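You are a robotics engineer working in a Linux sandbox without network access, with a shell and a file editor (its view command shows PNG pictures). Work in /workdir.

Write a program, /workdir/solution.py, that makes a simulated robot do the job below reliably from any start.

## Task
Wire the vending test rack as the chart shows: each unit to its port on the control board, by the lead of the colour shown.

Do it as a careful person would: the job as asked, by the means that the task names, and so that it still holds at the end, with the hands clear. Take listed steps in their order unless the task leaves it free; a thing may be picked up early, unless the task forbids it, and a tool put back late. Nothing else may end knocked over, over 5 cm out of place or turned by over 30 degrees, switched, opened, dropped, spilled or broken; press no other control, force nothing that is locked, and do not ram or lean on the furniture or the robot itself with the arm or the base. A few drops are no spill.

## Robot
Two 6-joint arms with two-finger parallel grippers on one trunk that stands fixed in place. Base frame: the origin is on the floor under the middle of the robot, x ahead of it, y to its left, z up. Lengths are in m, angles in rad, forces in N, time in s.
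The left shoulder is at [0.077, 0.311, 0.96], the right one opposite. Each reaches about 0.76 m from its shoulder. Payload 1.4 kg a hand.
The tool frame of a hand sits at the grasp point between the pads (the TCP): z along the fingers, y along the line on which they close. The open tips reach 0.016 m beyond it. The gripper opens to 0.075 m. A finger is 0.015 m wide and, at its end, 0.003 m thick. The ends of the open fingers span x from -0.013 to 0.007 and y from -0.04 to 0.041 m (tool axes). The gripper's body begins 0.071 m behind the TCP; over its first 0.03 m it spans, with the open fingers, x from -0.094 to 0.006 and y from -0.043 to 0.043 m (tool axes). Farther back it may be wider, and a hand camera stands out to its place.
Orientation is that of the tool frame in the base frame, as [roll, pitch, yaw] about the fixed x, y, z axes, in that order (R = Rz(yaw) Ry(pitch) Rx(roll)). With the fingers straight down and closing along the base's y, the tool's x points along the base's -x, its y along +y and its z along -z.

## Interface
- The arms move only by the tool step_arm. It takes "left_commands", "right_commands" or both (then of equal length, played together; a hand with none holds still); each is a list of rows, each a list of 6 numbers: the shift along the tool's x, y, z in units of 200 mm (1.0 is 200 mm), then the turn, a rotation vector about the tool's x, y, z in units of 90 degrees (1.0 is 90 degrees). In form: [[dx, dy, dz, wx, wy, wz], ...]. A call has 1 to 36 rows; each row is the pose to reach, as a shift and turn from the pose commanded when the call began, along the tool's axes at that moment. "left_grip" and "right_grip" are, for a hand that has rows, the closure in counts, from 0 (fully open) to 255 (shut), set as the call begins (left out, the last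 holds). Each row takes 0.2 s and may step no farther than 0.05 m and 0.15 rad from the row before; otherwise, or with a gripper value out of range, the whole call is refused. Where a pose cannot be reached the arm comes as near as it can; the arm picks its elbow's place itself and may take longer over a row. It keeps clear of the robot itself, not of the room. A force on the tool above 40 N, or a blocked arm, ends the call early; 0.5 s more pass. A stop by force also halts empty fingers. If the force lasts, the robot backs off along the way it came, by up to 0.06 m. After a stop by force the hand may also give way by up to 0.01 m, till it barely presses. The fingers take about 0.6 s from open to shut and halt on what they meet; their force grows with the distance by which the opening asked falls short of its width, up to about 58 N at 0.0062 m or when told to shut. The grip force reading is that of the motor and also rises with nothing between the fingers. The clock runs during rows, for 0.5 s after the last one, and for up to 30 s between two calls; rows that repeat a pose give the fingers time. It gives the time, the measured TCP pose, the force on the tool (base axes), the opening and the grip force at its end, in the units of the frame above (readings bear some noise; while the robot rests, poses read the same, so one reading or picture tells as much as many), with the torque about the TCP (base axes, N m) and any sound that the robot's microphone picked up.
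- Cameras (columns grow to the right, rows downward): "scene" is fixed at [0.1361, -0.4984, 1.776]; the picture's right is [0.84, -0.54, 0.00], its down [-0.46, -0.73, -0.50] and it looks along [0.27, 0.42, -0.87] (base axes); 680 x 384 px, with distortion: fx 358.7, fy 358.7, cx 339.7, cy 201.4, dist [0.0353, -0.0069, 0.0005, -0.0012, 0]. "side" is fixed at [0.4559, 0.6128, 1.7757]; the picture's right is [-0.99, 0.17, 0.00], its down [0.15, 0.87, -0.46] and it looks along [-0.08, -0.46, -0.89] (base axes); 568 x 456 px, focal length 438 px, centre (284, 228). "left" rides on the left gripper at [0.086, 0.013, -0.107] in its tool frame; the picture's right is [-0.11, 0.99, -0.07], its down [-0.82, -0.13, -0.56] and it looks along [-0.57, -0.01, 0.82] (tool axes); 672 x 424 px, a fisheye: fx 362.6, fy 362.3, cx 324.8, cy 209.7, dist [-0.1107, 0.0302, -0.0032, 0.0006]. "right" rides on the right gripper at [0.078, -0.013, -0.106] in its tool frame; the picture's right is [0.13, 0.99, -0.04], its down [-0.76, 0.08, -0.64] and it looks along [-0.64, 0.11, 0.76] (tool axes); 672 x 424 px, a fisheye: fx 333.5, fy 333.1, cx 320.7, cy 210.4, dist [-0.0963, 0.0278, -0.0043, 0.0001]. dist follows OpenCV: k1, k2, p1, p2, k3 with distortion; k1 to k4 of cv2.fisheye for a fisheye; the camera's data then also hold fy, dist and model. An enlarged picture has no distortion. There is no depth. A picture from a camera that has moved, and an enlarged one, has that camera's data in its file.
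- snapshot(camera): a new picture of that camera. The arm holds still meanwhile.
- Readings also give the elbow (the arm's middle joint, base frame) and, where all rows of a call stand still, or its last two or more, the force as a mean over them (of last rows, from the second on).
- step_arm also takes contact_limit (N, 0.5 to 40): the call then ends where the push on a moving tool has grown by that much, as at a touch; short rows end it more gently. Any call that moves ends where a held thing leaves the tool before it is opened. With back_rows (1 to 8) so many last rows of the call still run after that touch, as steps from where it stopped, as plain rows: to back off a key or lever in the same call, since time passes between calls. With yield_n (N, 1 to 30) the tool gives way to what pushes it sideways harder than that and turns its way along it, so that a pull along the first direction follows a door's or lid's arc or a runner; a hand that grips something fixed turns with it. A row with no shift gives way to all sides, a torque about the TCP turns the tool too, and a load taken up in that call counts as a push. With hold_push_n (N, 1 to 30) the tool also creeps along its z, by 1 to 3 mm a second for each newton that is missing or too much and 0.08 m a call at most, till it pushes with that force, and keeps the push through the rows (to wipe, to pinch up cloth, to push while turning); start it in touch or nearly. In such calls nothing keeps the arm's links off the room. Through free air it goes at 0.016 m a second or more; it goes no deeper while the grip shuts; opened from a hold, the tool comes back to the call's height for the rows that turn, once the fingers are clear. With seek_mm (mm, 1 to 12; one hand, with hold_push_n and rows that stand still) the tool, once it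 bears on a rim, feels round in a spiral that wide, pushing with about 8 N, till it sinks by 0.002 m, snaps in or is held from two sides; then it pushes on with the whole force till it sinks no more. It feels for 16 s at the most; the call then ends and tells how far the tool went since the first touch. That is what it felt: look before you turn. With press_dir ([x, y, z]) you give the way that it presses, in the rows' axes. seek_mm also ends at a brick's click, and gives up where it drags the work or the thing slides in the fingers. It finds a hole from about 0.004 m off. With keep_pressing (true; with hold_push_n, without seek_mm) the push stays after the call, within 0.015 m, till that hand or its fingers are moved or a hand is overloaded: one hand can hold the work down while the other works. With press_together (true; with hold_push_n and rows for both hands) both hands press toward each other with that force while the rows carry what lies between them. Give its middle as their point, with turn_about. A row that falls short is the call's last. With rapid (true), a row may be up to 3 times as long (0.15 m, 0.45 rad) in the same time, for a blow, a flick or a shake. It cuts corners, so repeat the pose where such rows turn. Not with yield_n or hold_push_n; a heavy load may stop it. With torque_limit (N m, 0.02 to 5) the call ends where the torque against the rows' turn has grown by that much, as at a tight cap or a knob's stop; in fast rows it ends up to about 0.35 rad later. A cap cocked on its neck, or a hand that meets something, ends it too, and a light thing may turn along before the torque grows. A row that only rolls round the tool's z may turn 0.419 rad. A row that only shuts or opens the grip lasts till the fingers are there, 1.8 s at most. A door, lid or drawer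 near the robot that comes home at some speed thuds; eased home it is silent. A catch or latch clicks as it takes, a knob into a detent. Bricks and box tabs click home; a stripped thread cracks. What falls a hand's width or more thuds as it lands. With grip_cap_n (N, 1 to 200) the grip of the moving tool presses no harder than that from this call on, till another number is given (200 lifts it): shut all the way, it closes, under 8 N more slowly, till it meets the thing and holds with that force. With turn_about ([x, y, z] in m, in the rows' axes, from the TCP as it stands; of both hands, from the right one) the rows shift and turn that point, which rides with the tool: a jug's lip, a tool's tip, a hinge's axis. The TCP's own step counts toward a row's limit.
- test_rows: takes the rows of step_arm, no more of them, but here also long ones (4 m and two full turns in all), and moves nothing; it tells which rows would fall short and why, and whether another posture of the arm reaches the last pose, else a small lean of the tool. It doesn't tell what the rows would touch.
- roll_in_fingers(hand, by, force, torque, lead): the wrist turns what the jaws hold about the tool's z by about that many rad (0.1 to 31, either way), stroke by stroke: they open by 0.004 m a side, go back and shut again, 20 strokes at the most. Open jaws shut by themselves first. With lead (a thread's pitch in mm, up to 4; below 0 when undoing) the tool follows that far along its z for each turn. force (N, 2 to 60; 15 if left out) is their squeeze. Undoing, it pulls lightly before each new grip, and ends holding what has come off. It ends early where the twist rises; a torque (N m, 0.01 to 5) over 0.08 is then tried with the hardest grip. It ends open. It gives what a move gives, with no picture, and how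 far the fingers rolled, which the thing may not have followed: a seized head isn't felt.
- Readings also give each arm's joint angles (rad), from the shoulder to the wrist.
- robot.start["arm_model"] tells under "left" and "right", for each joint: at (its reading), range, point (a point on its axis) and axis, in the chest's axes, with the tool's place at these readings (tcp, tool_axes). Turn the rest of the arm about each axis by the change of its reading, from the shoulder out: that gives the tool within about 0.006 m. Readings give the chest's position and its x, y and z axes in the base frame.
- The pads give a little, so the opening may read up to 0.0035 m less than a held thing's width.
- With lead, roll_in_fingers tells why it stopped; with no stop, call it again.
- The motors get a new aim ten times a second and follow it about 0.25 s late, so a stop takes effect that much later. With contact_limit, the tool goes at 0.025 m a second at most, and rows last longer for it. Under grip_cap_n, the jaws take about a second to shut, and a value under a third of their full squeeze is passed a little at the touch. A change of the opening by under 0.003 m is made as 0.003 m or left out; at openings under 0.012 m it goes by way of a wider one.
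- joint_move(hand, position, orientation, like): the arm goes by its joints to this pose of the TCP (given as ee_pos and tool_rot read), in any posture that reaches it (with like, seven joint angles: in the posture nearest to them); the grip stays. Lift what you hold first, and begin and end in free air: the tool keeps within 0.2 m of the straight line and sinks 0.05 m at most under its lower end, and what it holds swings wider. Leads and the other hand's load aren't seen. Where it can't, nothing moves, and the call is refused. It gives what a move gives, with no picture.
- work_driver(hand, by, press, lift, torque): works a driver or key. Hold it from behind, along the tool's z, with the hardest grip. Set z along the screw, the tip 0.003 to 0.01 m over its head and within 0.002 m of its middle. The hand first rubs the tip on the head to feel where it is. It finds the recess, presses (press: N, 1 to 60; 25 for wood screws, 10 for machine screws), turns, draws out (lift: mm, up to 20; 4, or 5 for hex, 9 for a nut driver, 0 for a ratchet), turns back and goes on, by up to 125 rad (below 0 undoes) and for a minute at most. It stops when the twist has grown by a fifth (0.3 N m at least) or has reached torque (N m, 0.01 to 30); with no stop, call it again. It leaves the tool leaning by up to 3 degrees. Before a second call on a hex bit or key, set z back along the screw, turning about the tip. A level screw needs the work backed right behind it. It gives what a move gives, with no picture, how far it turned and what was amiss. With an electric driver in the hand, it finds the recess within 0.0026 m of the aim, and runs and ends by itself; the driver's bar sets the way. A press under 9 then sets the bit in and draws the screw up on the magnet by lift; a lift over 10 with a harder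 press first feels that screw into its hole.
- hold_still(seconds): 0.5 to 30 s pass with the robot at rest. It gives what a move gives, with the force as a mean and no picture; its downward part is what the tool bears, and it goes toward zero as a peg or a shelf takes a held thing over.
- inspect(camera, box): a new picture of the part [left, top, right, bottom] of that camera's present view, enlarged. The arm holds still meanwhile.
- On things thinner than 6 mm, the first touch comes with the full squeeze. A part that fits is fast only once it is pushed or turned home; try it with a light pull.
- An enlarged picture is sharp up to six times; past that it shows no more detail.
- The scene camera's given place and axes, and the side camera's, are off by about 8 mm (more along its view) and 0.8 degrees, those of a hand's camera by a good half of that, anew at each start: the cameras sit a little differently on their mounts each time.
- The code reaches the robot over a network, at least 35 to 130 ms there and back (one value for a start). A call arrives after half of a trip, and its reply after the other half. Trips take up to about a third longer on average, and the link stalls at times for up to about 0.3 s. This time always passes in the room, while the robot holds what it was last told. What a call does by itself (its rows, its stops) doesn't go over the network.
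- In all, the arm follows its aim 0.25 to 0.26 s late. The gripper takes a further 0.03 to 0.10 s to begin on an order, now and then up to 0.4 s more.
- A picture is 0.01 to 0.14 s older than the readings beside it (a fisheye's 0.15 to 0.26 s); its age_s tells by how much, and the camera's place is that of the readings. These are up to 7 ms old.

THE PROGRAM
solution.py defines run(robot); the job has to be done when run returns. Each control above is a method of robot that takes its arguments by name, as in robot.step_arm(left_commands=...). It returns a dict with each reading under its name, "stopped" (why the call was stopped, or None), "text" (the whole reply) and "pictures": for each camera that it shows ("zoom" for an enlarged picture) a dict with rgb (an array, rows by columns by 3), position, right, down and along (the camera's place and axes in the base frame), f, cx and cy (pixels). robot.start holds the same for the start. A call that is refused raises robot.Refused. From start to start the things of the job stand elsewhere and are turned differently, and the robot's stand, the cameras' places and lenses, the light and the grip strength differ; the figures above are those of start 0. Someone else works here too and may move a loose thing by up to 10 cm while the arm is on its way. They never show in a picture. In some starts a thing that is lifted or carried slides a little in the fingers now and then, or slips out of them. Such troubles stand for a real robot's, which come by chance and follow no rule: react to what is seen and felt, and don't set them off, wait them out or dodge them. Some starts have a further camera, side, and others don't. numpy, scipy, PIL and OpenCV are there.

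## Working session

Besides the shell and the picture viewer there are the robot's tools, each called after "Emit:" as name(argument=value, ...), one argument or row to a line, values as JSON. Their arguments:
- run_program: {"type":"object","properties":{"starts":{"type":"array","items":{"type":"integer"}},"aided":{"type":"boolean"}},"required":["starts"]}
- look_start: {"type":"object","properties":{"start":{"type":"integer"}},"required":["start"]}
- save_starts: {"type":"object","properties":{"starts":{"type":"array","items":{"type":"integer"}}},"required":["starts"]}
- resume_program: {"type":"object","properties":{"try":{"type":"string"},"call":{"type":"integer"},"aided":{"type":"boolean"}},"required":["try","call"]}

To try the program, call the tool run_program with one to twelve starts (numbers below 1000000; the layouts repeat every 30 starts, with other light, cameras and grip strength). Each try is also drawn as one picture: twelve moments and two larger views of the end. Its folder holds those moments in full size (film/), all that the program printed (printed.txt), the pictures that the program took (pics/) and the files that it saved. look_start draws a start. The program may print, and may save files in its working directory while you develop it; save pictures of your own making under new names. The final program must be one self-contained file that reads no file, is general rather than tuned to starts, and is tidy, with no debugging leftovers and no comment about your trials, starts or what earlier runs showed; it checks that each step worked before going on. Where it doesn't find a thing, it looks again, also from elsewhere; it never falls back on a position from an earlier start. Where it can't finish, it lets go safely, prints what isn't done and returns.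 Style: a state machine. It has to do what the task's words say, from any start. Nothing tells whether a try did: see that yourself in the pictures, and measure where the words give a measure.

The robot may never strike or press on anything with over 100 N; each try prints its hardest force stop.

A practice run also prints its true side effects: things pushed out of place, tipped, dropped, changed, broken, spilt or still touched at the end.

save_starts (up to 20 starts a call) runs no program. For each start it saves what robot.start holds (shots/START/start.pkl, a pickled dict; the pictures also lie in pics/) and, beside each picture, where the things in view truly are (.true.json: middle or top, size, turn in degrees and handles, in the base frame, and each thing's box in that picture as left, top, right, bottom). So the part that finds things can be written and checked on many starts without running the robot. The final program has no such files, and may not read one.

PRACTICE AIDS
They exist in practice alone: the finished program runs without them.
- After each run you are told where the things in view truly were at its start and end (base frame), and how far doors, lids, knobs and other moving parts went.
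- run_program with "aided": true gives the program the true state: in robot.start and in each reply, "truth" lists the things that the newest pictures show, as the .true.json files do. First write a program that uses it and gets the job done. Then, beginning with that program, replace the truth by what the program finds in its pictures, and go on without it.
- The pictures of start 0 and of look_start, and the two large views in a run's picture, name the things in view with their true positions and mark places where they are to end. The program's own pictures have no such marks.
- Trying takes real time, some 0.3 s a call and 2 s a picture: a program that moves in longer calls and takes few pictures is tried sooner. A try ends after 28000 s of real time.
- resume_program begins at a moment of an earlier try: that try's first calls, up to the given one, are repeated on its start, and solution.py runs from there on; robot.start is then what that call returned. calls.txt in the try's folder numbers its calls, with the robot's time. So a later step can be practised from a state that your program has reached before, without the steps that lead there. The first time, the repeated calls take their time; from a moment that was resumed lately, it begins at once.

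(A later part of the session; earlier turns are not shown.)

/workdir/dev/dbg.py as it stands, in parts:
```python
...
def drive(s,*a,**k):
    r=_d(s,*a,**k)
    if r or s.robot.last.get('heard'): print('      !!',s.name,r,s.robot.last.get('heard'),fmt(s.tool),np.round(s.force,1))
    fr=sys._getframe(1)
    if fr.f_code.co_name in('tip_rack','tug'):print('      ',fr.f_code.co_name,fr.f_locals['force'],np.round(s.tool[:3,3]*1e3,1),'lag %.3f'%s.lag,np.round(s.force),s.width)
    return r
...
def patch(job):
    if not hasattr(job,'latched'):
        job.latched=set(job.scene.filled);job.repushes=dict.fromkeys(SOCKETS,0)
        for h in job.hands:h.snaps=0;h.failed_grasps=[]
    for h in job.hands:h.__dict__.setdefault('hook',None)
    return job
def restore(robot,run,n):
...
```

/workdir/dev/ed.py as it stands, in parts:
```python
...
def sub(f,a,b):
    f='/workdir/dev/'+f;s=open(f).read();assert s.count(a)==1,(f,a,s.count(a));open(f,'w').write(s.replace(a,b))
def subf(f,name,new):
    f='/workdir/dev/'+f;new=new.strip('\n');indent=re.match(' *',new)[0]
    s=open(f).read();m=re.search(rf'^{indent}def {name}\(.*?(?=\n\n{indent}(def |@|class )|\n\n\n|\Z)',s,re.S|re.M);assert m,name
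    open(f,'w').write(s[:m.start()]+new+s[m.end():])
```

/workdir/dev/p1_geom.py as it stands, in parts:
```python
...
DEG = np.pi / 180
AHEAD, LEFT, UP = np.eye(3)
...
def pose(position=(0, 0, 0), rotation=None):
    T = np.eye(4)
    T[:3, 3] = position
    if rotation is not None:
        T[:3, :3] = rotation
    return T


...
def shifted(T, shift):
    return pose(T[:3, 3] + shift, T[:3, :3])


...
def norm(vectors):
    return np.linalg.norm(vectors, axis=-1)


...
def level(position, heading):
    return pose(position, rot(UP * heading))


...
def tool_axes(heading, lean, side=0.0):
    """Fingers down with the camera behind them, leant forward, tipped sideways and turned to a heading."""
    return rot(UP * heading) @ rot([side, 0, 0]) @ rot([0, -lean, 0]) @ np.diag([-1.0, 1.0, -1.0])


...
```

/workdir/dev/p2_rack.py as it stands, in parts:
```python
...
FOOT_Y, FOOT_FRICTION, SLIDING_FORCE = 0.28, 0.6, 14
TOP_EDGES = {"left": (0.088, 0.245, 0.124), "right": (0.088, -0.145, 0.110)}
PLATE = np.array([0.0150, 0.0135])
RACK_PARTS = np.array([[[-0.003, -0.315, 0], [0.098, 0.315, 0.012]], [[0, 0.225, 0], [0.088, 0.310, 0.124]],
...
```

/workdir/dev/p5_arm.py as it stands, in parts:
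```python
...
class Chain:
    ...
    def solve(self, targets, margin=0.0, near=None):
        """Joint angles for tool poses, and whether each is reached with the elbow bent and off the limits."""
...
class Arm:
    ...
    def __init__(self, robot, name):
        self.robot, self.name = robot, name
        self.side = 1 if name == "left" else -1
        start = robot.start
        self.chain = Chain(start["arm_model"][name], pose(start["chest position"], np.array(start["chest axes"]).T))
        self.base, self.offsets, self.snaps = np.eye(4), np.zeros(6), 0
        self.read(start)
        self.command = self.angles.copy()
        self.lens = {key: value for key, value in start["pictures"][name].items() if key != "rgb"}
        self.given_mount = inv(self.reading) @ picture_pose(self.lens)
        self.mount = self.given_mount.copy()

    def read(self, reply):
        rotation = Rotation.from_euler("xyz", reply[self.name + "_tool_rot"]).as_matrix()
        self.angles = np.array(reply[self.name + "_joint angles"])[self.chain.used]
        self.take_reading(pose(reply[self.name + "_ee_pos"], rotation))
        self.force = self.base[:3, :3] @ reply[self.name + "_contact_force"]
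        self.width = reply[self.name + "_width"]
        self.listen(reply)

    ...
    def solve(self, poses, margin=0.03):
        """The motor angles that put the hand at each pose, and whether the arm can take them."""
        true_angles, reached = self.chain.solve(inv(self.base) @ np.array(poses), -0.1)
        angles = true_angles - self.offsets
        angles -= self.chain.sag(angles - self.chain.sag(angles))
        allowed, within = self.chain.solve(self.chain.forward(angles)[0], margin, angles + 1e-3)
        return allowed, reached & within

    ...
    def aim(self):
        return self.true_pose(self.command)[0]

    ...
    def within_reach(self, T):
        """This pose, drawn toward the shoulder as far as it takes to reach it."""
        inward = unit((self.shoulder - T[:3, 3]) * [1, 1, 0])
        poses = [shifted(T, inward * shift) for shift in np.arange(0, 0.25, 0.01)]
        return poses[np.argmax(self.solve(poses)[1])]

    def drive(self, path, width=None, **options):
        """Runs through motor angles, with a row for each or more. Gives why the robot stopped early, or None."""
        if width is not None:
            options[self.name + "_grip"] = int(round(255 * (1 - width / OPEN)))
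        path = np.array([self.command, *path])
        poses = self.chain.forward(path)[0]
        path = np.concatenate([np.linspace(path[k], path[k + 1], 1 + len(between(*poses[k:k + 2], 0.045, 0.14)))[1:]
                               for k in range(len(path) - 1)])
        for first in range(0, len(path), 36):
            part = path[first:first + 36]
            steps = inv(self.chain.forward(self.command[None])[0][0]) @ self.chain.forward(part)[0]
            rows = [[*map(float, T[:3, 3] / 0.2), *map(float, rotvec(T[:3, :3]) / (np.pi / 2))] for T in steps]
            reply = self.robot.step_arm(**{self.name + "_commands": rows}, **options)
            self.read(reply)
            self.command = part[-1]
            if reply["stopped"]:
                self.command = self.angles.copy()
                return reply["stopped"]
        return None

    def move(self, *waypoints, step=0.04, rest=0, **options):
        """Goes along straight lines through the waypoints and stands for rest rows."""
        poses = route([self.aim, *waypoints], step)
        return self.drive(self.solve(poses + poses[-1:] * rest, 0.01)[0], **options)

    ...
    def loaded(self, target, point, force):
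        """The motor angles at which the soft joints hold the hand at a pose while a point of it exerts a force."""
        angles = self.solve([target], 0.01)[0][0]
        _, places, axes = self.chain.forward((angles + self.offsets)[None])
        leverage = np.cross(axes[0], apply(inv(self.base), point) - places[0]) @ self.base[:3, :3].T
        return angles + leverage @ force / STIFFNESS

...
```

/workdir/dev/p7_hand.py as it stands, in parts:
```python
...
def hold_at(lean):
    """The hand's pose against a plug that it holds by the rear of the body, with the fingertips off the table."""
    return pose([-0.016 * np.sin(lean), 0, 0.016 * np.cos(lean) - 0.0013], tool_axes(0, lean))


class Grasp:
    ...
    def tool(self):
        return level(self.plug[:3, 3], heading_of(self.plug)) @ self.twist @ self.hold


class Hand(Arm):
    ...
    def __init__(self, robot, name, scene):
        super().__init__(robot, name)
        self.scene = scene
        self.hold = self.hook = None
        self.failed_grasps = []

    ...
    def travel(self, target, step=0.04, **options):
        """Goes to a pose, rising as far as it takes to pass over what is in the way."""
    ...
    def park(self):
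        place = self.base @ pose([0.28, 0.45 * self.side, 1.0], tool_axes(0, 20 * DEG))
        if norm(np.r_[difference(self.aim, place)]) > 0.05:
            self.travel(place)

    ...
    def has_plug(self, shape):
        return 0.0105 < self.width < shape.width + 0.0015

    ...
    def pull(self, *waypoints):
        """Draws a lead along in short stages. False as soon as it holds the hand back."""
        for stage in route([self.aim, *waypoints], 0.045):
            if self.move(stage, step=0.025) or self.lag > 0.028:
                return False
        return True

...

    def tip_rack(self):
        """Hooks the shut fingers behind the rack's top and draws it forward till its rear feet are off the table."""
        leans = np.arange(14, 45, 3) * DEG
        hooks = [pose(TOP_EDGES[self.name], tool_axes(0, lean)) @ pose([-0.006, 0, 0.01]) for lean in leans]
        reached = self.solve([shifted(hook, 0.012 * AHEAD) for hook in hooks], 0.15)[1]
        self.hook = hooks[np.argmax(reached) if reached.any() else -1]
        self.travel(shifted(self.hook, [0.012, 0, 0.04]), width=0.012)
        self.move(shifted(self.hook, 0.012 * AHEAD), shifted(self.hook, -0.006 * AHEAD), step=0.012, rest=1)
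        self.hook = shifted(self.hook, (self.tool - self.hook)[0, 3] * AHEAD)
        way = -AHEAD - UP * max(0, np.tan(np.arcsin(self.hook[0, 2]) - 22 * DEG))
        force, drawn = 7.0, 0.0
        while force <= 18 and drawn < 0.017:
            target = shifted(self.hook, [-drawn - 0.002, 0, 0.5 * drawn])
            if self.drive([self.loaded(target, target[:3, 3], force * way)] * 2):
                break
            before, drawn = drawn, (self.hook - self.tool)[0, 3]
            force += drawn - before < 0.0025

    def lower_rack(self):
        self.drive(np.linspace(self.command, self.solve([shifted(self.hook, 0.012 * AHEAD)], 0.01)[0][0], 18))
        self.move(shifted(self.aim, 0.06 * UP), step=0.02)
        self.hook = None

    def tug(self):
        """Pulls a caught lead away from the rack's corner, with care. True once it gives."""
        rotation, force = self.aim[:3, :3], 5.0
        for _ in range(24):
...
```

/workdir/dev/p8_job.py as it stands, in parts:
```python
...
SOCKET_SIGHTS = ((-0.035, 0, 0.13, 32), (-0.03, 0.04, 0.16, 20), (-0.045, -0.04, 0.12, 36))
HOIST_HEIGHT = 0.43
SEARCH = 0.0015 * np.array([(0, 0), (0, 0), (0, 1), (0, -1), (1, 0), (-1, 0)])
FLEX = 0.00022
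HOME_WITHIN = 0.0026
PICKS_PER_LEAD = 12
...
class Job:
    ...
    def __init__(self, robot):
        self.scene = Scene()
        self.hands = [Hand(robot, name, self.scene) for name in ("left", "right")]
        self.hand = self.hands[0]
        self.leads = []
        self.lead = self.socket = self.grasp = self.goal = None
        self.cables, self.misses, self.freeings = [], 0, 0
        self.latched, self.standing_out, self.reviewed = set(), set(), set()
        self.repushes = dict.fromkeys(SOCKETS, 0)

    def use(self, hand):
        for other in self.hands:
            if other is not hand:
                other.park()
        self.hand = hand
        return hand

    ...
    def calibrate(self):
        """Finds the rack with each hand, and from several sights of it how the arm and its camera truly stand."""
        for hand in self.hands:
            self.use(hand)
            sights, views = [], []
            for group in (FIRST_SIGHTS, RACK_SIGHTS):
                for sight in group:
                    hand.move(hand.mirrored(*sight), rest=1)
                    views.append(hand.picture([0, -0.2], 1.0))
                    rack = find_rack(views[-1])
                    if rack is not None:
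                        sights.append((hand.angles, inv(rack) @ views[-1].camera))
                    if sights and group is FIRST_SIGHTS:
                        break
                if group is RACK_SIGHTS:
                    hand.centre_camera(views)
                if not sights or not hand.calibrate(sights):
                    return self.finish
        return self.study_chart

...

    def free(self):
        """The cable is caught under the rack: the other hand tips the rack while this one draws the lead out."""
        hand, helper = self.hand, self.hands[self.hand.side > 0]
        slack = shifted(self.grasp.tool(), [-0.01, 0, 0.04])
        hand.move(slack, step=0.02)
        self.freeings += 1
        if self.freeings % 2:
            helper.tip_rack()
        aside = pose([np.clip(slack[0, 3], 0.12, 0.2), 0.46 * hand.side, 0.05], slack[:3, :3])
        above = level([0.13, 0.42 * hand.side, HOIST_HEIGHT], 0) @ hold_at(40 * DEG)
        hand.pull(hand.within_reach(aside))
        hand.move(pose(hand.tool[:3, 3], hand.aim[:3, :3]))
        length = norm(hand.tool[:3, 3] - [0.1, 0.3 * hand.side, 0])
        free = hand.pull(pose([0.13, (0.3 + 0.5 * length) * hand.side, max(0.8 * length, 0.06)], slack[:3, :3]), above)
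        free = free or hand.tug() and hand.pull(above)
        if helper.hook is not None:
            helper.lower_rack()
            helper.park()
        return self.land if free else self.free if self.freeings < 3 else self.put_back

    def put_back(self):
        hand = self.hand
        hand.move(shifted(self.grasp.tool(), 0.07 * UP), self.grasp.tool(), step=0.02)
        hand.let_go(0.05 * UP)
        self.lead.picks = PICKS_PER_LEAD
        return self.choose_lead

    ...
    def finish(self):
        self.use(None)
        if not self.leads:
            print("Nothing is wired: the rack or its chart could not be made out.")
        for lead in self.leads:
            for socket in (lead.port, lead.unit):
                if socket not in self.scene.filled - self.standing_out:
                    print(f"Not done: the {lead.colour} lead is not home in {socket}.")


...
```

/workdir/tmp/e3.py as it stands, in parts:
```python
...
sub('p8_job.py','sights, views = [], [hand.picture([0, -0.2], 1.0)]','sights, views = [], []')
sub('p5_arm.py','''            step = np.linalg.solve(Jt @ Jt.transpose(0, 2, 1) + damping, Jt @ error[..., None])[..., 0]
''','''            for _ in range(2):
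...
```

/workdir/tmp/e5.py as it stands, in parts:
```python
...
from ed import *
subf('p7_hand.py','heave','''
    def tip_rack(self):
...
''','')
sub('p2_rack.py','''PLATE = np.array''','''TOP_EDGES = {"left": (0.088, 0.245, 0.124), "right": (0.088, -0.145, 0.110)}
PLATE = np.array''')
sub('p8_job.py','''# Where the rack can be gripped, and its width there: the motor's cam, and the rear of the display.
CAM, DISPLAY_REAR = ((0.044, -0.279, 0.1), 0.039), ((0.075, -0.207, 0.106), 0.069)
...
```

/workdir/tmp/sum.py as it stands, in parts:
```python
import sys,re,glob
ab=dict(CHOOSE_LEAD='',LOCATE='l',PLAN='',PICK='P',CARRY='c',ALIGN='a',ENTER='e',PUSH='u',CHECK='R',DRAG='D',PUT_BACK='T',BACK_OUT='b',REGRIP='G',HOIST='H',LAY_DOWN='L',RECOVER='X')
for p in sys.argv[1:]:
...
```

View /workdir/tmp/a.png

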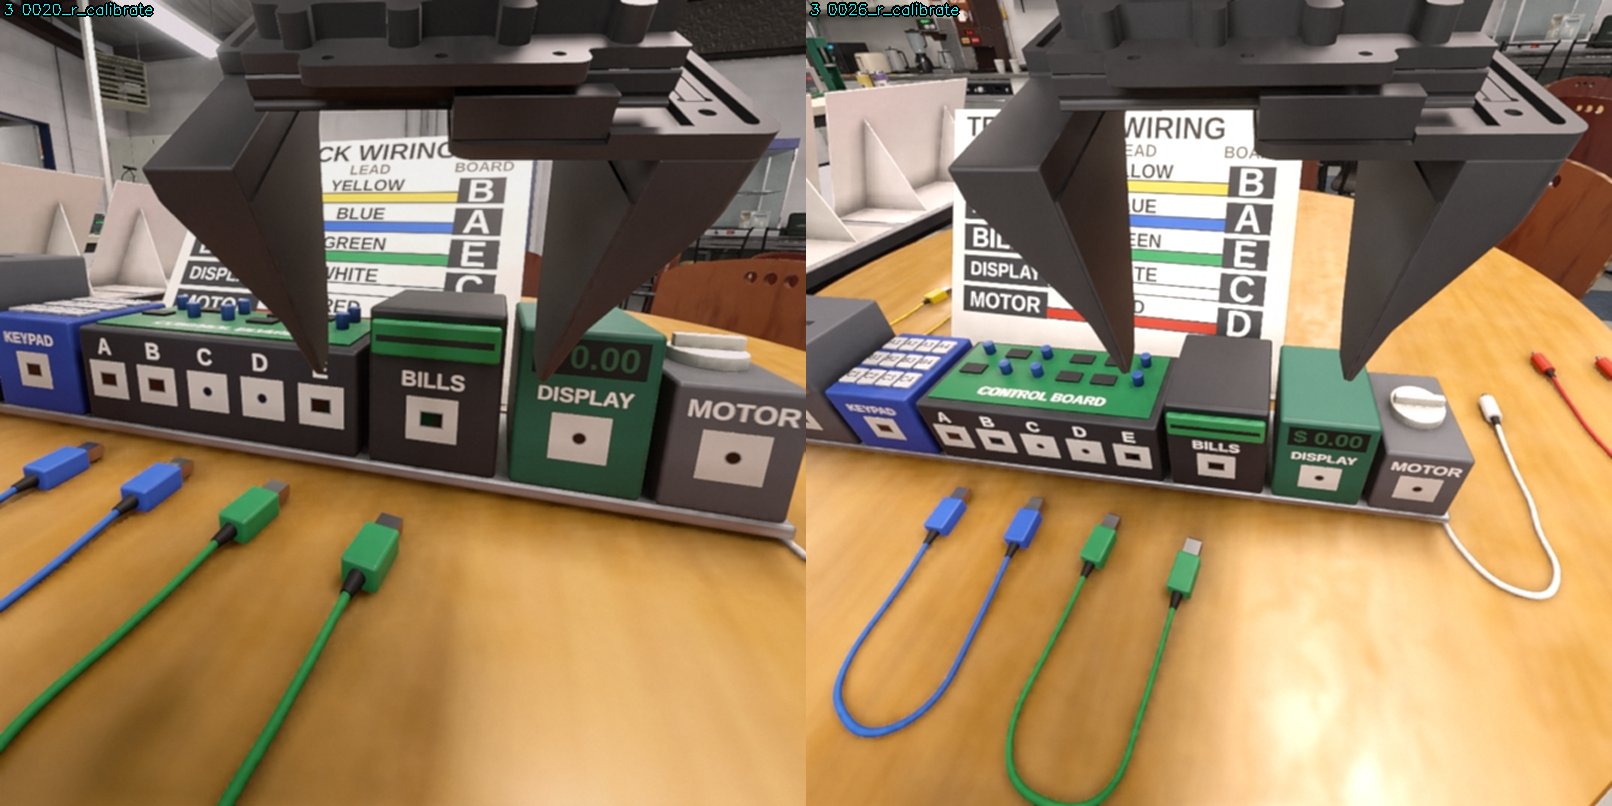

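```bash
cd /workdir; cat > tmp/e1.py <<'E'
import sys; sys.path.insert(0,'/workdir/dev')
from ed import *
sub('p2_rack.py','''TOP_EDGES = {"left": (0.088, 0.245, 0.124), "right": (0.088, -0.145, 0.110)}
''','''REAR_TOPS = {"left": (0.088, 0.245, 0.124), "right": (0.088, -0.145, 0.110)}
FRONT_TOP = (0, -0.108, 0.096)
''')
sub('p5_arm.py','''        self.robot, self.name = robot, name
''','''        self.robot, self.name, self.partner = robot, name, None
''')
sub('p5_arm.py','''            self.read(reply)
            self.command = part[-1]
            if reply["stopped"]:
                self.command = self.angles.copy()
                return reply["stopped"]
''','''            self.read(reply)
            self.command = part[-1]
            if reply["stopped"]:
                self.partner.read(reply)
                self.command, self.partner.command = self.angles, self.partner.angles
                return reply["stopped"]
''')
sub('p7_hand.py','self.hold = self.hook = None','self.hold = self.off_rack = None')
subf('p7_hand.py','tip_rack','''
    def tip_rack(self, way):
        """Pushes the rack's top away (1) or draws it nearer (-1) till two of its feet are just off the table."""
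        if way > 0:
            touch, lift = pose(FRONT_TOP, tool_axes(0, 62 * DEG)) @ pose([0, 0, -0.016]), 0.3
        else:
            hooks = [pose(REAR_TOPS[self.name], tool_axes(0, lean * DEG)) @ pose([-0.006, 0, 0.01])
                     for lean in range(14, 45, 3)]
            reached = self.solve([shifted(hook, 0.012 * AHEAD) for hook in hooks], 0.15)[1]
            touch = hooks[np.argmax(reached) if reached.any() else -1]
            lift = min(0, np.tan(22 * DEG - np.arcsin(touch[0, 2])))
        self.off_rack = shifted(touch, (-0.022 if way > 0 else 0.012) * AHEAD)
        self.travel(shifted(self.off_rack, 0.04 * UP), width=0.012)
        self.move(self.off_rack, shifted(touch, 0.006 * way * AHEAD), step=0.012, rest=1)
        touch = shifted(touch, (self.tool - touch)[0, 3] * AHEAD)
        force, gone = 7.0, 0.0
        while True:
            target = shifted(touch, [way * (gone + 0.002), 0, (0.7 + 0.2 * way) * gone])
            enough = gone > 0.016 or force > 21
            angles = self.loaded(target, target[:3, 3], (0.8 if enough else 1) * force * np.array([way, 0, lift]))
            if self.drive([angles] * 2) or enough:
                return
            before, gone = gone, way * (self.tool - touch)[0, 3]
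            force += gone - before < 0.0025
''')
subf('p7_hand.py','lower_rack','''
    def lower_rack(self):
        if self.off_rack is not None:
            self.drive(np.linspace(self.command, self.solve([self.off_rack], 0.01)[0][0], 18))
            self.off_rack = None
            self.move(shifted(self.aim, 0.06 * UP), step=0.02)
            self.park()
''')
sub('p8_job.py','''        self.hand = self.hands[0]
''','''        self.hands[1].partner, self.hands[0].partner = self.hands
        self.hand = self.hands[0]
''')
subf('p8_job.py','use','''
    def use(self, hand):
        hand.partner.park()
        self.hand = hand
        return hand
''')
sub('p8_job.py','''            for other in self.hands:
                if other is not hand:
                    other.base = change @ other.base
''','''            hand.partner.base = change @ hand.partner.base
''')
subf('p8_job.py','free','''
    def free(self):
        """The cable is caught under the rack: the other hand tips the rack while this one draws the lead out."""
        hand = self.hand
        if self.freeings == len(TIPPINGS) or not hand.has_plug(self.lead.shape):
            return self.put_back
        tipping = TIPPINGS[self.freeings]
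        self.freeings += 1
        slack = shifted(self.grasp.tool(), [-0.01, 0, 0.04])
        hand.move(slack, step=0.02)
        if tipping:
            hand.partner.tip_rack(tipping)
        aside = pose([np.clip(slack[0, 3], 0.12, 0.2), 0.46 * hand.side, 0.04], slack[:3, :3])
        above = level([0.13, 0.42 * hand.side, HOIST_HEIGHT], 0) @ hold_at(40 * DEG)
        hand.pull(hand.within_reach(aside))
        hand.move(pose(hand.tool[:3, 3], hand.aim[:3, :3]))
        length = norm(hand.tool[:3, 3] - [0.1, 0.3 * hand.side, 0])
        free = hand.pull(pose([0.13, (0.3 + 0.5 * length) * hand.side, max(0.8 * length, 0.06)], slack[:3, :3]), above)
        free = free or not tipping and hand.tug() and hand.pull(above)
        hand.partner.lower_rack()
        return self.land if free else self.free
''')
sub('p8_job.py','''        self.lead.picks = PICKS_PER_LEAD
        return self.choose_lead''','''        self.lead.picks += 2
        return self.choose_lead''')
sub('p8_job.py','''HOIST_HEIGHT = 0.43
''','''HOIST_HEIGHT = 0.43
TIPPINGS = (-1, 1, 0, -1, 1)
''')
sub('p8_job.py','''        self.use(None)
''','''        for hand in self.hands:
            hand.park()
''')
sub('dbg.py','''    for h in job.hands:h.__dict__.setdefault('hook',None)
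''','''    for h in job.hands:h.__dict__.setdefault('off_rack',None)
    job.hands[1].partner,job.hands[0].partner=job.hands
''')
sub('dbg.py','''if fr.f_code.co_name in('tip_rack','tug'):''','''if fr.f_code.co_name in('tip_rack','tug') and fr.f_locals['force']>10:''')
E
python3 tmp/e1.py; sh dev/build.sh
sed -i "s/RECOVER='X')/RECOVER='X',FREE='F',LAND='',WITHDRAW='W')/" tmp/sum.py
cat > dev/stub_full.py <<'E'
import sys,time
sys.path.insert(0,'/workdir/dev')
import dbg,core
core.PICKS_PER_LEAD=8
def run(robot):
    t=time.time(); dbg.run(robot,lambda job,state:time.time()-t>2400)
E
cp dev/stub_full.py solution.py; python3 -c "import solution"; cat dev/p1_geom.py | sed -n 1,110p
```

```text
"""Wires the vending test rack as its chart shows.

The hand cameras read the chart, locate the rack by its socket plates and fit a model to each plug, on the
table and in the fingers. A state machine then takes plug after plug to its socket and checks that it is home.
Poses are 4x4 matrices in the rack's frame: its origin is on the table under the middle of the front face, x goes
into the rack, y to the left and z up. Lengths are in m, angles in rad.
"""
import itertools

import cv2
import numpy as np
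from scipy import ndimage
from scipy.optimize import least_squares, linear_sum_assignment
from scipy.spatial.transform import Rotation

DEG = np.pi / 180
AHEAD, LEFT, UP = np.eye(3)


# ---------------------------------------------------------------------------------------------- geometry

def pose(position=(0, 0, 0), rotation=None):
    T = np.eye(4)
    T[:3, 3] = position
    if rotation is not None:
        T[:3, :3] = rotation
    return T


def rot(vector):
    return Rotation.from_rotvec(vector).as_matrix()


def rotvec(matrix):
    return Rotation.from_matrix(matrix).as_rotvec()


def inv(T):
    return pose(-T[:3, :3].T @ T[:3, 3], T[:3, :3].T)


def apply(T, points):
    return np.asarray(points) @ T[:3, :3].T + T[:3, 3]


def shifted(T, shift):
    return pose(T[:3, 3] + shift, T[:3, :3])


def nudged(T, step):
    """T shifted by step[:3] and turned by step[3:6], in its own axes."""
    return T @ pose(step[:3], rot(step[3:6]))


def difference(A, B):
    """The shift and the turn, in fixed axes, that lead from pose A to pose B."""
    return B[:3, 3] - A[:3, 3], rotvec(B[:3, :3] @ A[:3, :3].T)


def between(A, B, step, turn_step):
    """Evenly spaced poses from A (left out) to B."""
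    shift, turn = difference(A, B)
    count = int(max(1, np.ceil(norm(shift) / step), np.ceil(norm(turn) / turn_step)))
    return [pose(A[:3, 3] + shift * k / count, rot(turn * k / count) @ A[:3, :3]) for k in range(1, count + 1)]


def route(waypoints, step):
    return [T for A, B in zip(waypoints, waypoints[1:]) for T in between(A, B, step, 0.13)]


def norm(vectors):
    return np.linalg.norm(vectors, axis=-1)


def unit(vectors):
    return vectors / np.maximum(norm(vectors), 1e-12)[..., None]


def wrap(angle):
    return (angle + np.pi) % (2 * np.pi) - np.pi


def heading_of(T):
    return np.arctan2(T[1, 0], T[0, 0])


def level(position, heading):
    return pose(position, rot(UP * heading))


def ramp(values, low, high):
    return np.clip((values - low) / (high - low), 0, 1)


def tool_axes(heading, lean, side=0.0):
    """Fingers down with the camera behind them, leant forward, tipped sideways and turned to a heading."""
    return rot(UP * heading) @ rot([side, 0, 0]) @ rot([0, -lean, 0]) @ np.diag([-1.0, 1.0, -1.0])


class View:
    """An undistorted picture and the pose of its camera (x right, y down, z along the view)."""

    def __init__(self, picture, camera):
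        self.rgb = np.asarray(picture["rgb"], np.float32)
        self.f = float(picture["f"])
        self.centre = np.array([picture["cx"], picture["cy"]], float)
        self.camera = camera
        self.tints = {}

    def tint(self, colour, blur=0.0):
```

Emit:
run_program(
  starts=[13,16,18,20,22,23,24,25,28,3,6,8],
  aided=true,
)

```text
start 13: the program ran to its end; ended at 928 s after 736 calls; force stops 0; side effects: none; picture: runs/028_start13/film.png
truly, at the start (base frame, m): yellow lead middle [0.63, 0.371, 0.733]; yellow plug middle [0.724, 0.424, 0.738], turned -80.0 degrees; yellow plug middle [0.736, 0.355, 0.738], turned -80.0 degrees; blue lead middle [0.33, 0.099, 0.734]; blue plug middle [0.411, 0.135, 0.738], turned -90.0 degrees; blue plug middle [0.411, 0.065, 0.738], turned -90.0 degrees; green lead middle [0.335, -0.109, 0.734]; green plug middle [0.416, -0.073, 0.738], turned -89.0 degrees; green plug middle [0.417, -0.143, 0.738], turned -89.0 degrees; white lead middle [0.548, -0.301, 0.733]; white plug middle [0.659, -0.275, 0.738], turned -95.0 degrees; white plug middle [0.653, -0.345, 0.738], turned -95.0 degrees; red lead middle [0.638, -0.484, 0.733]; red plug middle [0.719, -0.395, 0.738], turned -59.0 degrees; red plug middle [0.755, -0.454, 0.738], turned -59.0 degrees
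truly, at the end (base frame, m): yellow lead middle [0.369, 0.199, 0.753]; yellow plug middle [0.452, 0.301, 0.775], turned -85.0 degrees; yellow plug middle [0.459, 0.101, 0.775], turned -90.0 degrees; blue lead middle [0.377, 0.173, 0.765]; blue plug middle [0.456, 0.212, 0.775], turned -87.0 degrees; blue plug middle [0.459, 0.142, 0.775], turned -87.0 degrees; green lead middle [0.386, -0.06, 0.765]; green plug middle [0.466, -0.022, 0.775], turned -88.0 degrees; green plug middle [0.468, -0.092, 0.775], turned -87.0 degrees; white lead middle [0.542, -0.318, 0.735]; white plug middle [0.643, -0.288, 0.738], turned -34.0 degrees; white plug middle [0.641, -0.365, 0.738], turned -101.0 degrees; red lead middle [0.376, -0.116, 0.752]; red plug middle [0.463, 0.018, 0.775], turned -87.0 degrees; red plug middle [0.472, -0.245, 0.776], turned -87.0 degrees

start 16: the program ran to its end; ended at 543 s after 506 calls; force stops 0; side effects: none; picture: runs/028_start16/film.png
truly, at the start (base frame, m): yellow lead middle [0.501, 0.358, 0.744]; yellow plug middle [0.6, 0.404, 0.749], turned -84.0 degrees; yellow plug middle [0.607, 0.334, 0.749], turned -84.0 degrees; blue lead middle [0.338, 0.074, 0.745]; blue plug middle [0.422, 0.102, 0.749], turned -95.0 degrees; blue plug middle [0.416, 0.032, 0.749], turned -95.0 degrees; green lead middle [0.321, -0.118, 0.745]; green plug middle [0.404, -0.085, 0.749], turned -92.0 degrees; green plug middle [0.402, -0.155, 0.749], turned -92.0 degrees; white lead middle [0.567, -0.352, 0.744]; white plug middle [0.67, -0.304, 0.749], turned -83.0 degrees; white plug middle [0.679, -0.373, 0.749], turned -83.0 degrees; red lead middle [0.569, -0.536, 0.744]; red plug middle [0.686, -0.503, 0.749], turned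 -91.0 degrees; red plug middle [0.684, -0.573, 0.749], turned -91.0 degrees
truly, at the end (base frame, m): yellow lead middle [0.385, 0.163, 0.764]; yellow plug middle [0.482, 0.254, 0.787], turned -94.0 degrees; yellow plug middle [0.461, 0.055, 0.787], turned -97.0 degrees; blue lead middle [0.389, 0.138, 0.776]; blue plug middle [0.473, 0.165, 0.786], turned -96.0 degrees; blue plug middle [0.465, 0.095, 0.786], turned -96.0 degrees; green lead middle [0.364, -0.094, 0.776]; green plug middle [0.448, -0.068, 0.786], turned -96.0 degrees; green plug middle [0.44, -0.137, 0.786], turned -96.0 degrees; white lead middle [0.356, -0.093, 0.761]; white plug middle [0.455, 0.013, 0.787], turned -95.0 degrees; white plug middle [0.432, -0.218, 0.786], turned -97.0 degrees; red lead middle [0.346, -0.148, 0.764]; red plug middle [0.451, -0.027, 0.786], turned -95.0 degrees; red plug middle [0.424, -0.29, 0.786], turned -96.0 degrees

start 18: the program ran to its end; ended at 535 s after 491 calls; force stops 0; side effects: none; picture: runs/028_start18/film.png
truly, at the start (base frame, m): yellow lead middle [0.607, 0.38, 0.743]; yellow plug middle [0.702, 0.402, 0.747], turned -84.0 degrees; yellow plug middle [0.71, 0.333, 0.747], turned -84.0 degrees; blue lead middle [0.37, 0.15, 0.743]; blue plug middle [0.454, 0.175, 0.747], turned -97.0 degrees; blue plug middle [0.446, 0.106, 0.747], turned -97.0 degrees; green lead middle [0.34, -0.096, 0.743]; green plug middle [0.422, -0.063, 0.747], turned -91.0 degrees; green plug middle [0.42, -0.133, 0.747], turned -91.0 degrees; white lead middle [0.497, -0.342, 0.743]; white plug middle [0.61, -0.326, 0.747], turned -100.0 degrees; white plug middle [0.597, -0.395, 0.747], turned -100.0 degrees; red lead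 middle [0.569, -0.485, 0.743]; red plug middle [0.675, -0.427, 0.747], turned -78.0 degrees; red plug middle [0.689, -0.496, 0.747], turned -78.0 degrees
truly, at the end (base frame, m): yellow lead middle [0.424, 0.238, 0.763]; yellow plug middle [0.521, 0.315, 0.785], turned -98.0 degrees; yellow plug middle [0.492, 0.117, 0.785], turned -99.0 degrees; blue lead middle [0.423, 0.203, 0.775]; blue plug middle [0.508, 0.226, 0.785], turned -98.0 degrees; blue plug middle [0.498, 0.157, 0.785], turned -98.0 degrees; green lead middle [0.389, -0.028, 0.775]; green plug middle [0.474, -0.005, 0.785], turned -99.0 degrees; green plug middle [0.463, -0.074, 0.785], turned -98.0 degrees; white lead middle [0.379, -0.025, 0.761]; white plug middle [0.484, 0.076, 0.785], turned -98.0 degrees; white plug middle [0.45, -0.154, 0.785], turned -100.0 degrees; red lead middle [0.367, -0.081, 0.763]; red plug middle [0.478, 0.036, 0.785], turned -98.0 degrees; red plug middle [0.439, -0.225, 0.786], turned -99.0 degrees

start 20: the program ran to its end; ended at 713 s after 608 calls; force stops 0; side effects: none; picture: runs/028_start20/film.png
truly, at the start (base frame, m): yellow lead middle [0.611, 0.506, 0.75]; yellow plug middle [0.675, 0.573, 0.754], turned -45.0 degrees; yellow plug middle [0.724, 0.523, 0.754], turned -45.0 degrees; blue lead middle [0.356, 0.207, 0.75]; blue plug middle [0.435, 0.247, 0.754], turned -87.0 degrees; blue plug middle [0.438, 0.177, 0.754], turned -87.0 degrees; green lead middle [0.372, 0.014, 0.75]; green plug middle [0.458, 0.036, 0.754], turned -99.0 degrees; green plug middle [0.447, -0.033, 0.754], turned -99.0 degrees; white lead middle [0.632, -0.184, 0.75]; white plug middle [0.741, -0.133, 0.754], turned -96.0 degrees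; white plug middle [0.733, -0.202, 0.754], turned -96.0 degrees; red lead middle [0.621, -0.34, 0.75]; red plug middle [0.737, -0.306, 0.754], turned -91.0 degrees; red plug middle [0.736, -0.376, 0.754], turned -91.0 degrees; vending test rack middle [0.556, 0.155, 0.81], turned -87.0 degrees
truly, at the end (base frame, m): yellow lead middle [0.401, 0.313, 0.785]; yellow plug middle [0.489, 0.218, 0.792], turned -88.0 degrees; yellow plug middle [0.48, 0.418, 0.792], turned 95.0 degrees; blue lead middle [0.407, 0.29, 0.781]; blue plug middle [0.485, 0.329, 0.792], turned -87.0 degrees; blue plug middle [0.489, 0.259, 0.792], turned -87.0 degrees; green lead middle [0.418, 0.056, 0.782]; green plug middle [0.497, 0.095, 0.792], turned -87.0 degrees; green plug middle [0.501, 0.025, 0.792], turned -87.0 degrees; white lead middle [0.411, 0.048, 0.769]; white plug middle [0.491, 0.176, 0.792], turned -85.0 degrees; white plug middle [0.503, -0.056, 0.792], turned -88.0 degrees; red lead middle [0.333, 0.036, 0.742]; red plug middle [0.493, 0.136, 0.792], turned -87.0 degrees; red plug middle [0.264, -0.036, 0.597], turned -161.0 degrees; vending test rack middle [0.556, 0.155, 0.81], turned -87.0 degrees

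start 22: the program ran to its end; ended at 575 s after 521 calls; force stops 0; side effects: none; picture: runs/028_start22/film.png
truly, at the start (base frame, m): yellow lead middle [0.624, 0.243, 0.744]; yellow plug middle [0.683, 0.241, 0.748], turned -68.0 degrees; yellow plug middle [0.71, 0.176, 0.748], turned -68.0 degrees; blue lead middle [0.358, 0.069, 0.744]; blue plug middle [0.445, 0.088, 0.748], turned -101.0 degrees; blue plug middle [0.432, 0.02, 0.748], turned -101.0 degrees; green lead middle [0.337, -0.135, 0.744]; green plug middle [0.422, -0.109, 0.748], turned -96.0 degrees; green plug middle [0.414, -0.179, 0.748], turned -96.0 degrees; white lead middle [0.523, -0.426, 0.744]; white plug middle [0.624, -0.367, 0.748], turned -93.0 degrees; white plug middle [0.62, -0.437, 0.748], turned -93.0 degrees; red lead middle [0.588, -0.512, 0.743]; red plug middle [0.708, -0.526, 0.748], turned -114.0 degrees; red plug middle [0.68, -0.59, 0.748], turned -114.0 degrees
truly, at the end (base frame, m): yellow lead middle [0.408, 0.086, 0.776]; yellow plug middle [0.484, 0.0, 0.786], turned 85.0 degrees; yellow plug middle [0.494, 0.2, 0.786], turned 88.0 degrees; blue lead middle [0.408, 0.08, 0.771]; blue plug middle [0.489, 0.11, 0.785], turned -93.0 degrees; blue plug middle [0.486, 0.041, 0.785], turned -93.0 degrees; green lead middle [0.395, -0.154, 0.775]; green plug middle [0.478, -0.123, 0.786], turned -93.0 degrees; green plug middle [0.474, -0.193, 0.786], turned -93.0 degrees; white lead middle [0.392, -0.165, 0.763]; white plug middle [0.48, -0.042, 0.785], turned -91.0 degrees; white plug middle [0.469, -0.274, 0.786], turned -94.0 degrees; red lead middle [0.379, -0.21, 0.764]; red plug middle [0.478, -0.083, 0.786], turned -92.0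 degrees; red plug middle [0.465, -0.346, 0.786], turned -93.0 degrees

start 23: the program ran to its end; ended at 579 s after 511 calls; force stops 0; side effects: none; picture: runs/028_start23/film.png
truly, at the start (base frame, m): yellow lead middle [0.503, 0.367, 0.743]; yellow plug middle [0.575, 0.418, 0.747], turned -53.0 degrees; yellow plug middle [0.618, 0.362, 0.747], turned -53.0 degrees; blue lead middle [0.313, 0.116, 0.743]; blue plug middle [0.391, 0.157, 0.747], turned -86.0 degrees; blue plug middle [0.397, 0.088, 0.747], turned -85.0 degrees; green lead middle [0.329, -0.099, 0.743]; green plug middle [0.406, -0.056, 0.747], turned -84.0 degrees; green plug middle [0.413, -0.125, 0.747], turned -84.0 degrees; white lead middle [0.609, -0.285, 0.743]; white plug middle [0.71, -0.22, 0.747], turned -102.0 degrees; white plug middle [0.695, -0.288, 0.747], turned -102.0 degrees; red lead middle [0.627, -0.459, 0.743]; red plug middle [0.732, -0.398, 0.747], turned -77.0 degrees; red plug middle [0.748, -0.466, 0.747], turned -77.0 degrees; vending test rack middle [0.513, 0.025, 0.803], turned -89.0 degrees
truly, at the end (base frame, m): yellow lead middle [0.365, 0.202, 0.762]; yellow plug middle [0.446, 0.29, 0.785], turned -87.0 degrees; yellow plug middle [0.45, 0.09, 0.785], turned -90.0 degrees; blue lead middle [0.368, 0.165, 0.775]; blue plug middle [0.448, 0.201, 0.785], turned -89.0 degrees; blue plug middle [0.449, 0.131, 0.785], turned -89.0 degrees; green lead middle [0.372, -0.069, 0.775]; green plug middle [0.453, -0.033, 0.785], turned -89.0 degrees; green plug middle [0.454, -0.103, 0.785], turned -89.0 degrees; white lead middle [0.367, -0.081, 0.762]; white plug middle [0.449, 0.049, 0.785], turned -88.0 degrees; white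 plug middle [0.453, -0.183, 0.785], turned -90.0 degrees; red lead middle [0.36, -0.125, 0.762]; red plug middle [0.449, 0.008, 0.785], turned -88.0 degrees; red plug middle [0.455, -0.256, 0.785], turned -89.0 degrees

start 24: the program ran to its end; ended at 617 s after 548 calls; force stops 0; side effects: none; picture: runs/028_start24/film.png
truly, at the start (base frame, m): yellow lead middle [0.535, 0.379, 0.736]; yellow plug middle [0.605, 0.462, 0.74], turned -59.0 degrees; yellow plug middle [0.641, 0.402, 0.74], turned -59.0 degrees; blue lead middle [0.333, 0.138, 0.736]; blue plug middle [0.405, 0.19, 0.74], turned -78.0 degrees; blue plug middle [0.419, 0.121, 0.74], turned -78.0 degrees; green lead middle [0.34, -0.069, 0.736]; green plug middle [0.426, -0.046, 0.74], turned -99.0 degrees; green plug middle [0.416, -0.115, 0.74], turned -99.0 degrees; white lead middle [0.607, -0.353, 0.738]; white plug middle [0.706, -0.292, 0.74], turned -77.0 degrees; white plug middle [0.716, -0.358, 0.74], turned -73.0 degrees; red lead middle [0.628, -0.439, 0.737]; red plug middle [0.748, -0.437, 0.74], turned -105.0 degrees; red plug middle [0.73, -0.504, 0.74], turned -105.0 degrees
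truly, at the end (base frame, m): yellow lead middle [0.386, 0.194, 0.752]; yellow plug middle [0.459, 0.305, 0.778], turned -83.0 degrees; yellow plug middle [0.478, 0.106, 0.778], turned -86.0 degrees; blue lead middle [0.391, 0.173, 0.768]; blue plug middle [0.468, 0.216, 0.778], turned -84.0 degrees; blue plug middle [0.474, 0.147, 0.778], turned -84.0 degrees; green lead middle [0.43, -0.021, 0.77]; green plug middle [0.491, -0.016, 0.778], turned -84.0 degrees; green plug middle [0.497, -0.085, 0.778], turned -87.0 degrees; white lead middle [0.414, -0.039, 0.763]; white plug middle [0.481, 0.065, 0.778], turned -85.0 degrees; white plug middle [0.505, -0.167, 0.778], turned -85.0 degrees; red lead middle [0.411, -0.113, 0.767]; red plug middle [0.512, -0.238, 0.778], turned -85.0 degrees; red plug middle [0.485, 0.024, 0.778], turned 95.0 degrees

start 25: the program ran to its end; ended at 566 s after 501 calls; force stops 0; side effects: none; picture: runs/028_start25/film.png
truly, at the start (base frame, m): yellow lead middle [0.44, 0.402, 0.743]; yellow plug middle [0.544, 0.431, 0.748], turned -93.0 degrees; yellow plug middle [0.54, 0.361, 0.748], turned -93.0 degrees; blue lead middle [0.338, 0.12, 0.743]; blue plug middle [0.418, 0.159, 0.748], turned -88.0 degrees; blue plug middle [0.421, 0.089, 0.748], turned -88.0 degrees; green lead middle [0.335, -0.043, 0.743]; green plug middle [0.42, -0.016, 0.748], turned -96.0 degrees; green plug middle [0.413, -0.085, 0.748], turned -96.0 degrees; white lead middle [0.592, -0.217, 0.766]; white plug middle [0.667, -0.25, 0.748], turned -109.0 degrees; white plug middle [0.643, -0.315, 0.747], turned -110.0 degrees; red lead middle [0.568, -0.452, 0.743]; red plug middle [0.688, -0.454, 0.748], turned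 -108.0 degrees; red plug middle [0.666, -0.521, 0.748], turned -108.0 degrees; vending test rack middle [0.528, 0.009, 0.803], turned -89.0 degrees
truly, at the end (base frame, m): yellow lead middle [0.376, 0.173, 0.762]; yellow plug middle [0.46, 0.274, 0.785], turned -88.0 degrees; yellow plug middle [0.465, 0.074, 0.785], turned -90.0 degrees; blue lead middle [0.383, 0.148, 0.775]; blue plug middle [0.462, 0.185, 0.785], turned -89.0 degrees; blue plug middle [0.464, 0.115, 0.785], turned -88.0 degrees; green lead middle [0.391, -0.085, 0.762]; green plug middle [0.467, -0.049, 0.785], turned -89.0 degrees; green plug middle [0.469, -0.119, 0.785], turned -89.0 degrees; white lead middle [0.381, -0.093, 0.765]; white plug middle [0.469, -0.2, 0.785], turned 92.0 degrees; white plug middle [0.464, 0.033, 0.785], turned 92.0 degrees; red lead middle [0.376, -0.141, 0.762]; red plug middle [0.465, -0.008, 0.785], turned -88.0 degrees; red plug middle [0.47, -0.272, 0.786], turned -89.0 degrees

start 28: the program ran to its end; ended at 656 s after 607 calls; force stops 0; side effects: none; picture: runs/028_start28/film.png
truly, at the start (base frame, m): yellow lead middle [0.633, 0.381, 0.738]; yellow plug middle [0.716, 0.45, 0.742], turned -69.0 degrees; yellow plug middle [0.74, 0.384, 0.742], turned -69.0 degrees; blue lead middle [0.331, 0.204, 0.738]; blue plug middle [0.415, 0.232, 0.742], turned -95.0 degrees; blue plug middle [0.409, 0.162, 0.742], turned -95.0 degrees; green lead middle [0.331, 0.024, 0.738]; green plug middle [0.404, 0.074, 0.742], turned -79.0 degrees; green plug middle [0.417, 0.005, 0.742], turned -79.0 degrees; white lead middle [0.55, -0.328, 0.739]; white plug middle [0.643, -0.262, 0.742], turned -71.0 degrees; white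 plug middle [0.662, -0.329, 0.742], turned -72.0 degrees; red lead middle [0.582, -0.411, 0.74]; red plug middle [0.701, -0.407, 0.742], turned -101.0 degrees; red plug middle [0.686, -0.474, 0.742], turned -106.0 degrees
truly, at the end (base frame, m): yellow lead middle [0.373, 0.27, 0.758]; yellow plug middle [0.462, 0.366, 0.78], turned -89.0 degrees; yellow plug middle [0.457, 0.166, 0.78], turned -93.0 degrees; blue lead middle [0.379, 0.244, 0.77]; blue plug middle [0.46, 0.277, 0.78], turned -92.0 degrees; blue plug middle [0.458, 0.207, 0.78], turned -92.0 degrees; green lead middle [0.374, 0.01, 0.759]; green plug middle [0.452, 0.043, 0.78], turned -92.0 degrees; green plug middle [0.45, -0.027, 0.78], turned -91.0 degrees; white lead middle [0.38, 0.028, 0.776]; white plug middle [0.454, 0.125, 0.78], turned -92.0 degrees; white plug middle [0.446, -0.108, 0.78], turned -93.0 degrees; red lead middle [0.357, -0.045, 0.763]; red plug middle [0.444, -0.18, 0.78], turned 88.0 degrees; red plug middle [0.452, 0.084, 0.781], turned 89.0 degrees

start 3: the program ran to its end; ended at 1012 s after 925 calls; force stops 0; side effects: none; picture: runs/028_start3/film.png
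truly, at the start (base frame, m): yellow lead middle [0.667, 0.417, 0.734]; yellow plug middle [0.774, 0.426, 0.739], turned -104.0 degrees; yellow plug middle [0.758, 0.358, 0.739], turned -104.0 degrees; blue lead middle [0.354, 0.133, 0.734]; blue plug middle [0.436, 0.166, 0.739], turned -92.0 degrees; blue plug middle [0.434, 0.096, 0.739], turned -91.0 degrees; green lead middle [0.341, 0.009, 0.734]; green plug middle [0.427, 0.03, 0.739], turned -100.0 degrees; green plug middle [0.415, -0.039, 0.739], turned -100.0 degrees; white lead middle [0.505, -0.281, 0.734]; white plug middle [0.616, -0.257, 0.739], turned -96.0 degrees; white plug middle [0.609, -0.327, 0.739], turned -96.0 degrees; red lead middle [0.574, -0.451, 0.734]; red plug middle [0.69, -0.418, 0.739], turned -91.0 degrees; red plug middle [0.689, -0.488, 0.739], turned -91.0 degrees; vending test rack middle [0.534, 0.071, 0.794], turned -91.0 degrees
truly, at the end (base frame, m): yellow lead middle [0.364, 0.209, 0.747]; yellow plug middle [0.423, 0.334, 0.741], turned -50.0 degrees; yellow plug middle [0.476, 0.137, 0.776], turned -93.0 degrees; blue lead middle [0.396, 0.213, 0.766]; blue plug middle [0.477, 0.247, 0.776], turned -91.0 degrees; blue plug middle [0.476, 0.177, 0.776], turned -90.0 degrees; green lead middle [0.394, -0.02, 0.763]; green plug middle [0.474, 0.014, 0.776], turned -91.0 degrees; green plug middle [0.474, -0.056, 0.776], turned -91.0 degrees; white lead middle [0.389, -0.009, 0.75]; white plug middle [0.474, 0.095, 0.776], turned -90.0 degrees; white plug middle [0.471, -0.137, 0.776], turned -93.0 degrees; red lead middle [0.381, -0.076, 0.753]; red plug middle [0.474, 0.054, 0.776], turned -90.0 degrees; red plug middle [0.471, -0.209, 0.777], turned -91.0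 degrees

start 6: the program ran to its end; ended at 1138 s after 875 calls; force stops 0; side effects: none; picture: runs/028_start6/film.png
truly, at the start (base frame, m): yellow lead middle [0.66, 0.441, 0.737]; yellow plug middle [0.768, 0.442, 0.741], turned -109.0 degrees; yellow plug middle [0.745, 0.375, 0.741], turned -109.0 degrees; blue lead middle [0.393, 0.116, 0.737]; blue plug middle [0.471, 0.156, 0.741], turned -86.0 degrees; blue plug middle [0.476, 0.087, 0.741], turned -86.0 degrees; green lead middle [0.388, -0.105, 0.737]; green plug middle [0.472, -0.077, 0.741], turned -94.0 degrees; green plug middle [0.467, -0.147, 0.741], turned -94.0 degrees; white lead middle [0.563, -0.254, 0.737]; white plug middle [0.677, -0.256, 0.742], turned -109.0 degrees; white plug middle [0.653, -0.323, 0.741], turned -109.0 degrees; red lead middle [0.577, -0.366, 0.737]; red plug middle [0.693, -0.399, 0.741], turned -123.0 degrees; red plug middle [0.656, -0.458, 0.741], turned -123.0 degrees
truly, at the end (base frame, m): yellow lead middle [0.44, 0.186, 0.756]; yellow plug middle [0.521, 0.29, 0.779], turned -84.0 degrees; yellow plug middle [0.532, 0.091, 0.779], turned -88.0 degrees; blue lead middle [0.448, 0.162, 0.769]; blue plug middle [0.526, 0.201, 0.779], turned -87.0 degrees; blue plug middle [0.53, 0.131, 0.779], turned -87.0 degrees; green lead middle [0.461, -0.071, 0.769]; green plug middle [0.539, -0.032, 0.779], turned -87.0 degrees; green plug middle [0.543, -0.102, 0.779], turned -87.0 degrees; white lead middle [0.618, -0.283, 0.739]; white plug middle [0.683, -0.197, 0.742], turned -86.0 degrees; white plug middle [0.734, -0.378, 0.741], turned -91.0 degrees; red lead middle [0.452, -0.129, 0.756]; red plug middle [0.536, 0.008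, 0.779], turned -86.0 degrees; red plug middle [0.55, -0.255, 0.78], turned -87.0 degrees

start 8: the program ran to its end; ended at 598 s after 525 calls; force stops 0; side effects: none; picture: runs/028_start8/film.png
truly, at the start (base frame, m): yellow lead middle [0.596, 0.333, 0.745]; yellow plug middle [0.704, 0.33, 0.749], turned -111.0 degrees; yellow plug middle [0.679, 0.264, 0.749], turned -111.0 degrees; blue lead middle [0.325, 0.113, 0.745]; blue plug middle [0.407, 0.146, 0.749], turned -91.0 degrees; blue plug middle [0.406, 0.076, 0.749], turned -91.0 degrees; green lead middle [0.327, -0.118, 0.745]; green plug middle [0.409, -0.084, 0.749], turned -91.0 degrees; green plug middle [0.408, -0.154, 0.749], turned -91.0 degrees; white lead middle [0.583, -0.266, 0.745]; white plug middle [0.689, -0.225, 0.749], turned -87.0 degrees; white plug middle [0.693, -0.295, 0.749], turned -87.0 degrees; red lead middle [0.545, -0.519, 0.742]; red plug middle [0.648, -0.456, 0.749], turned -75.0 degrees; red plug middle [0.666, -0.524, 0.749], turned -75.0 degrees; vending test rack middle [0.504, 0.02, 0.805], turned -91.0 degrees
truly, at the end (base frame, m): yellow lead middle [0.359, 0.188, 0.763]; yellow plug middle [0.447, 0.287, 0.787], turned -89.0 degrees; yellow plug middle [0.443, 0.087, 0.787], turned -92.0 degrees; blue lead middle [0.364, 0.164, 0.776]; blue plug middle [0.445, 0.198, 0.787], turned -91.0 degrees; blue plug middle [0.445, 0.128, 0.787], turned -91.0 degrees; green lead middle [0.361, -0.07, 0.776]; green plug middle [0.442, -0.036, 0.787], turned -91.0 degrees; green plug middle [0.441, -0.106, 0.787], turned -91.0 degrees; white lead middle [0.352, -0.066, 0.762]; white plug middle [0.442, 0.046, 0.787], turned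 -90.0 degrees; white plug middle [0.438, -0.187, 0.787], turned -92.0 degrees; red lead middle [0.347, -0.125, 0.764]; red plug middle [0.441, 0.005, 0.787], turned -90.0 degrees; red plug middle [0.436, -0.259, 0.787], turned -91.0 degrees
```

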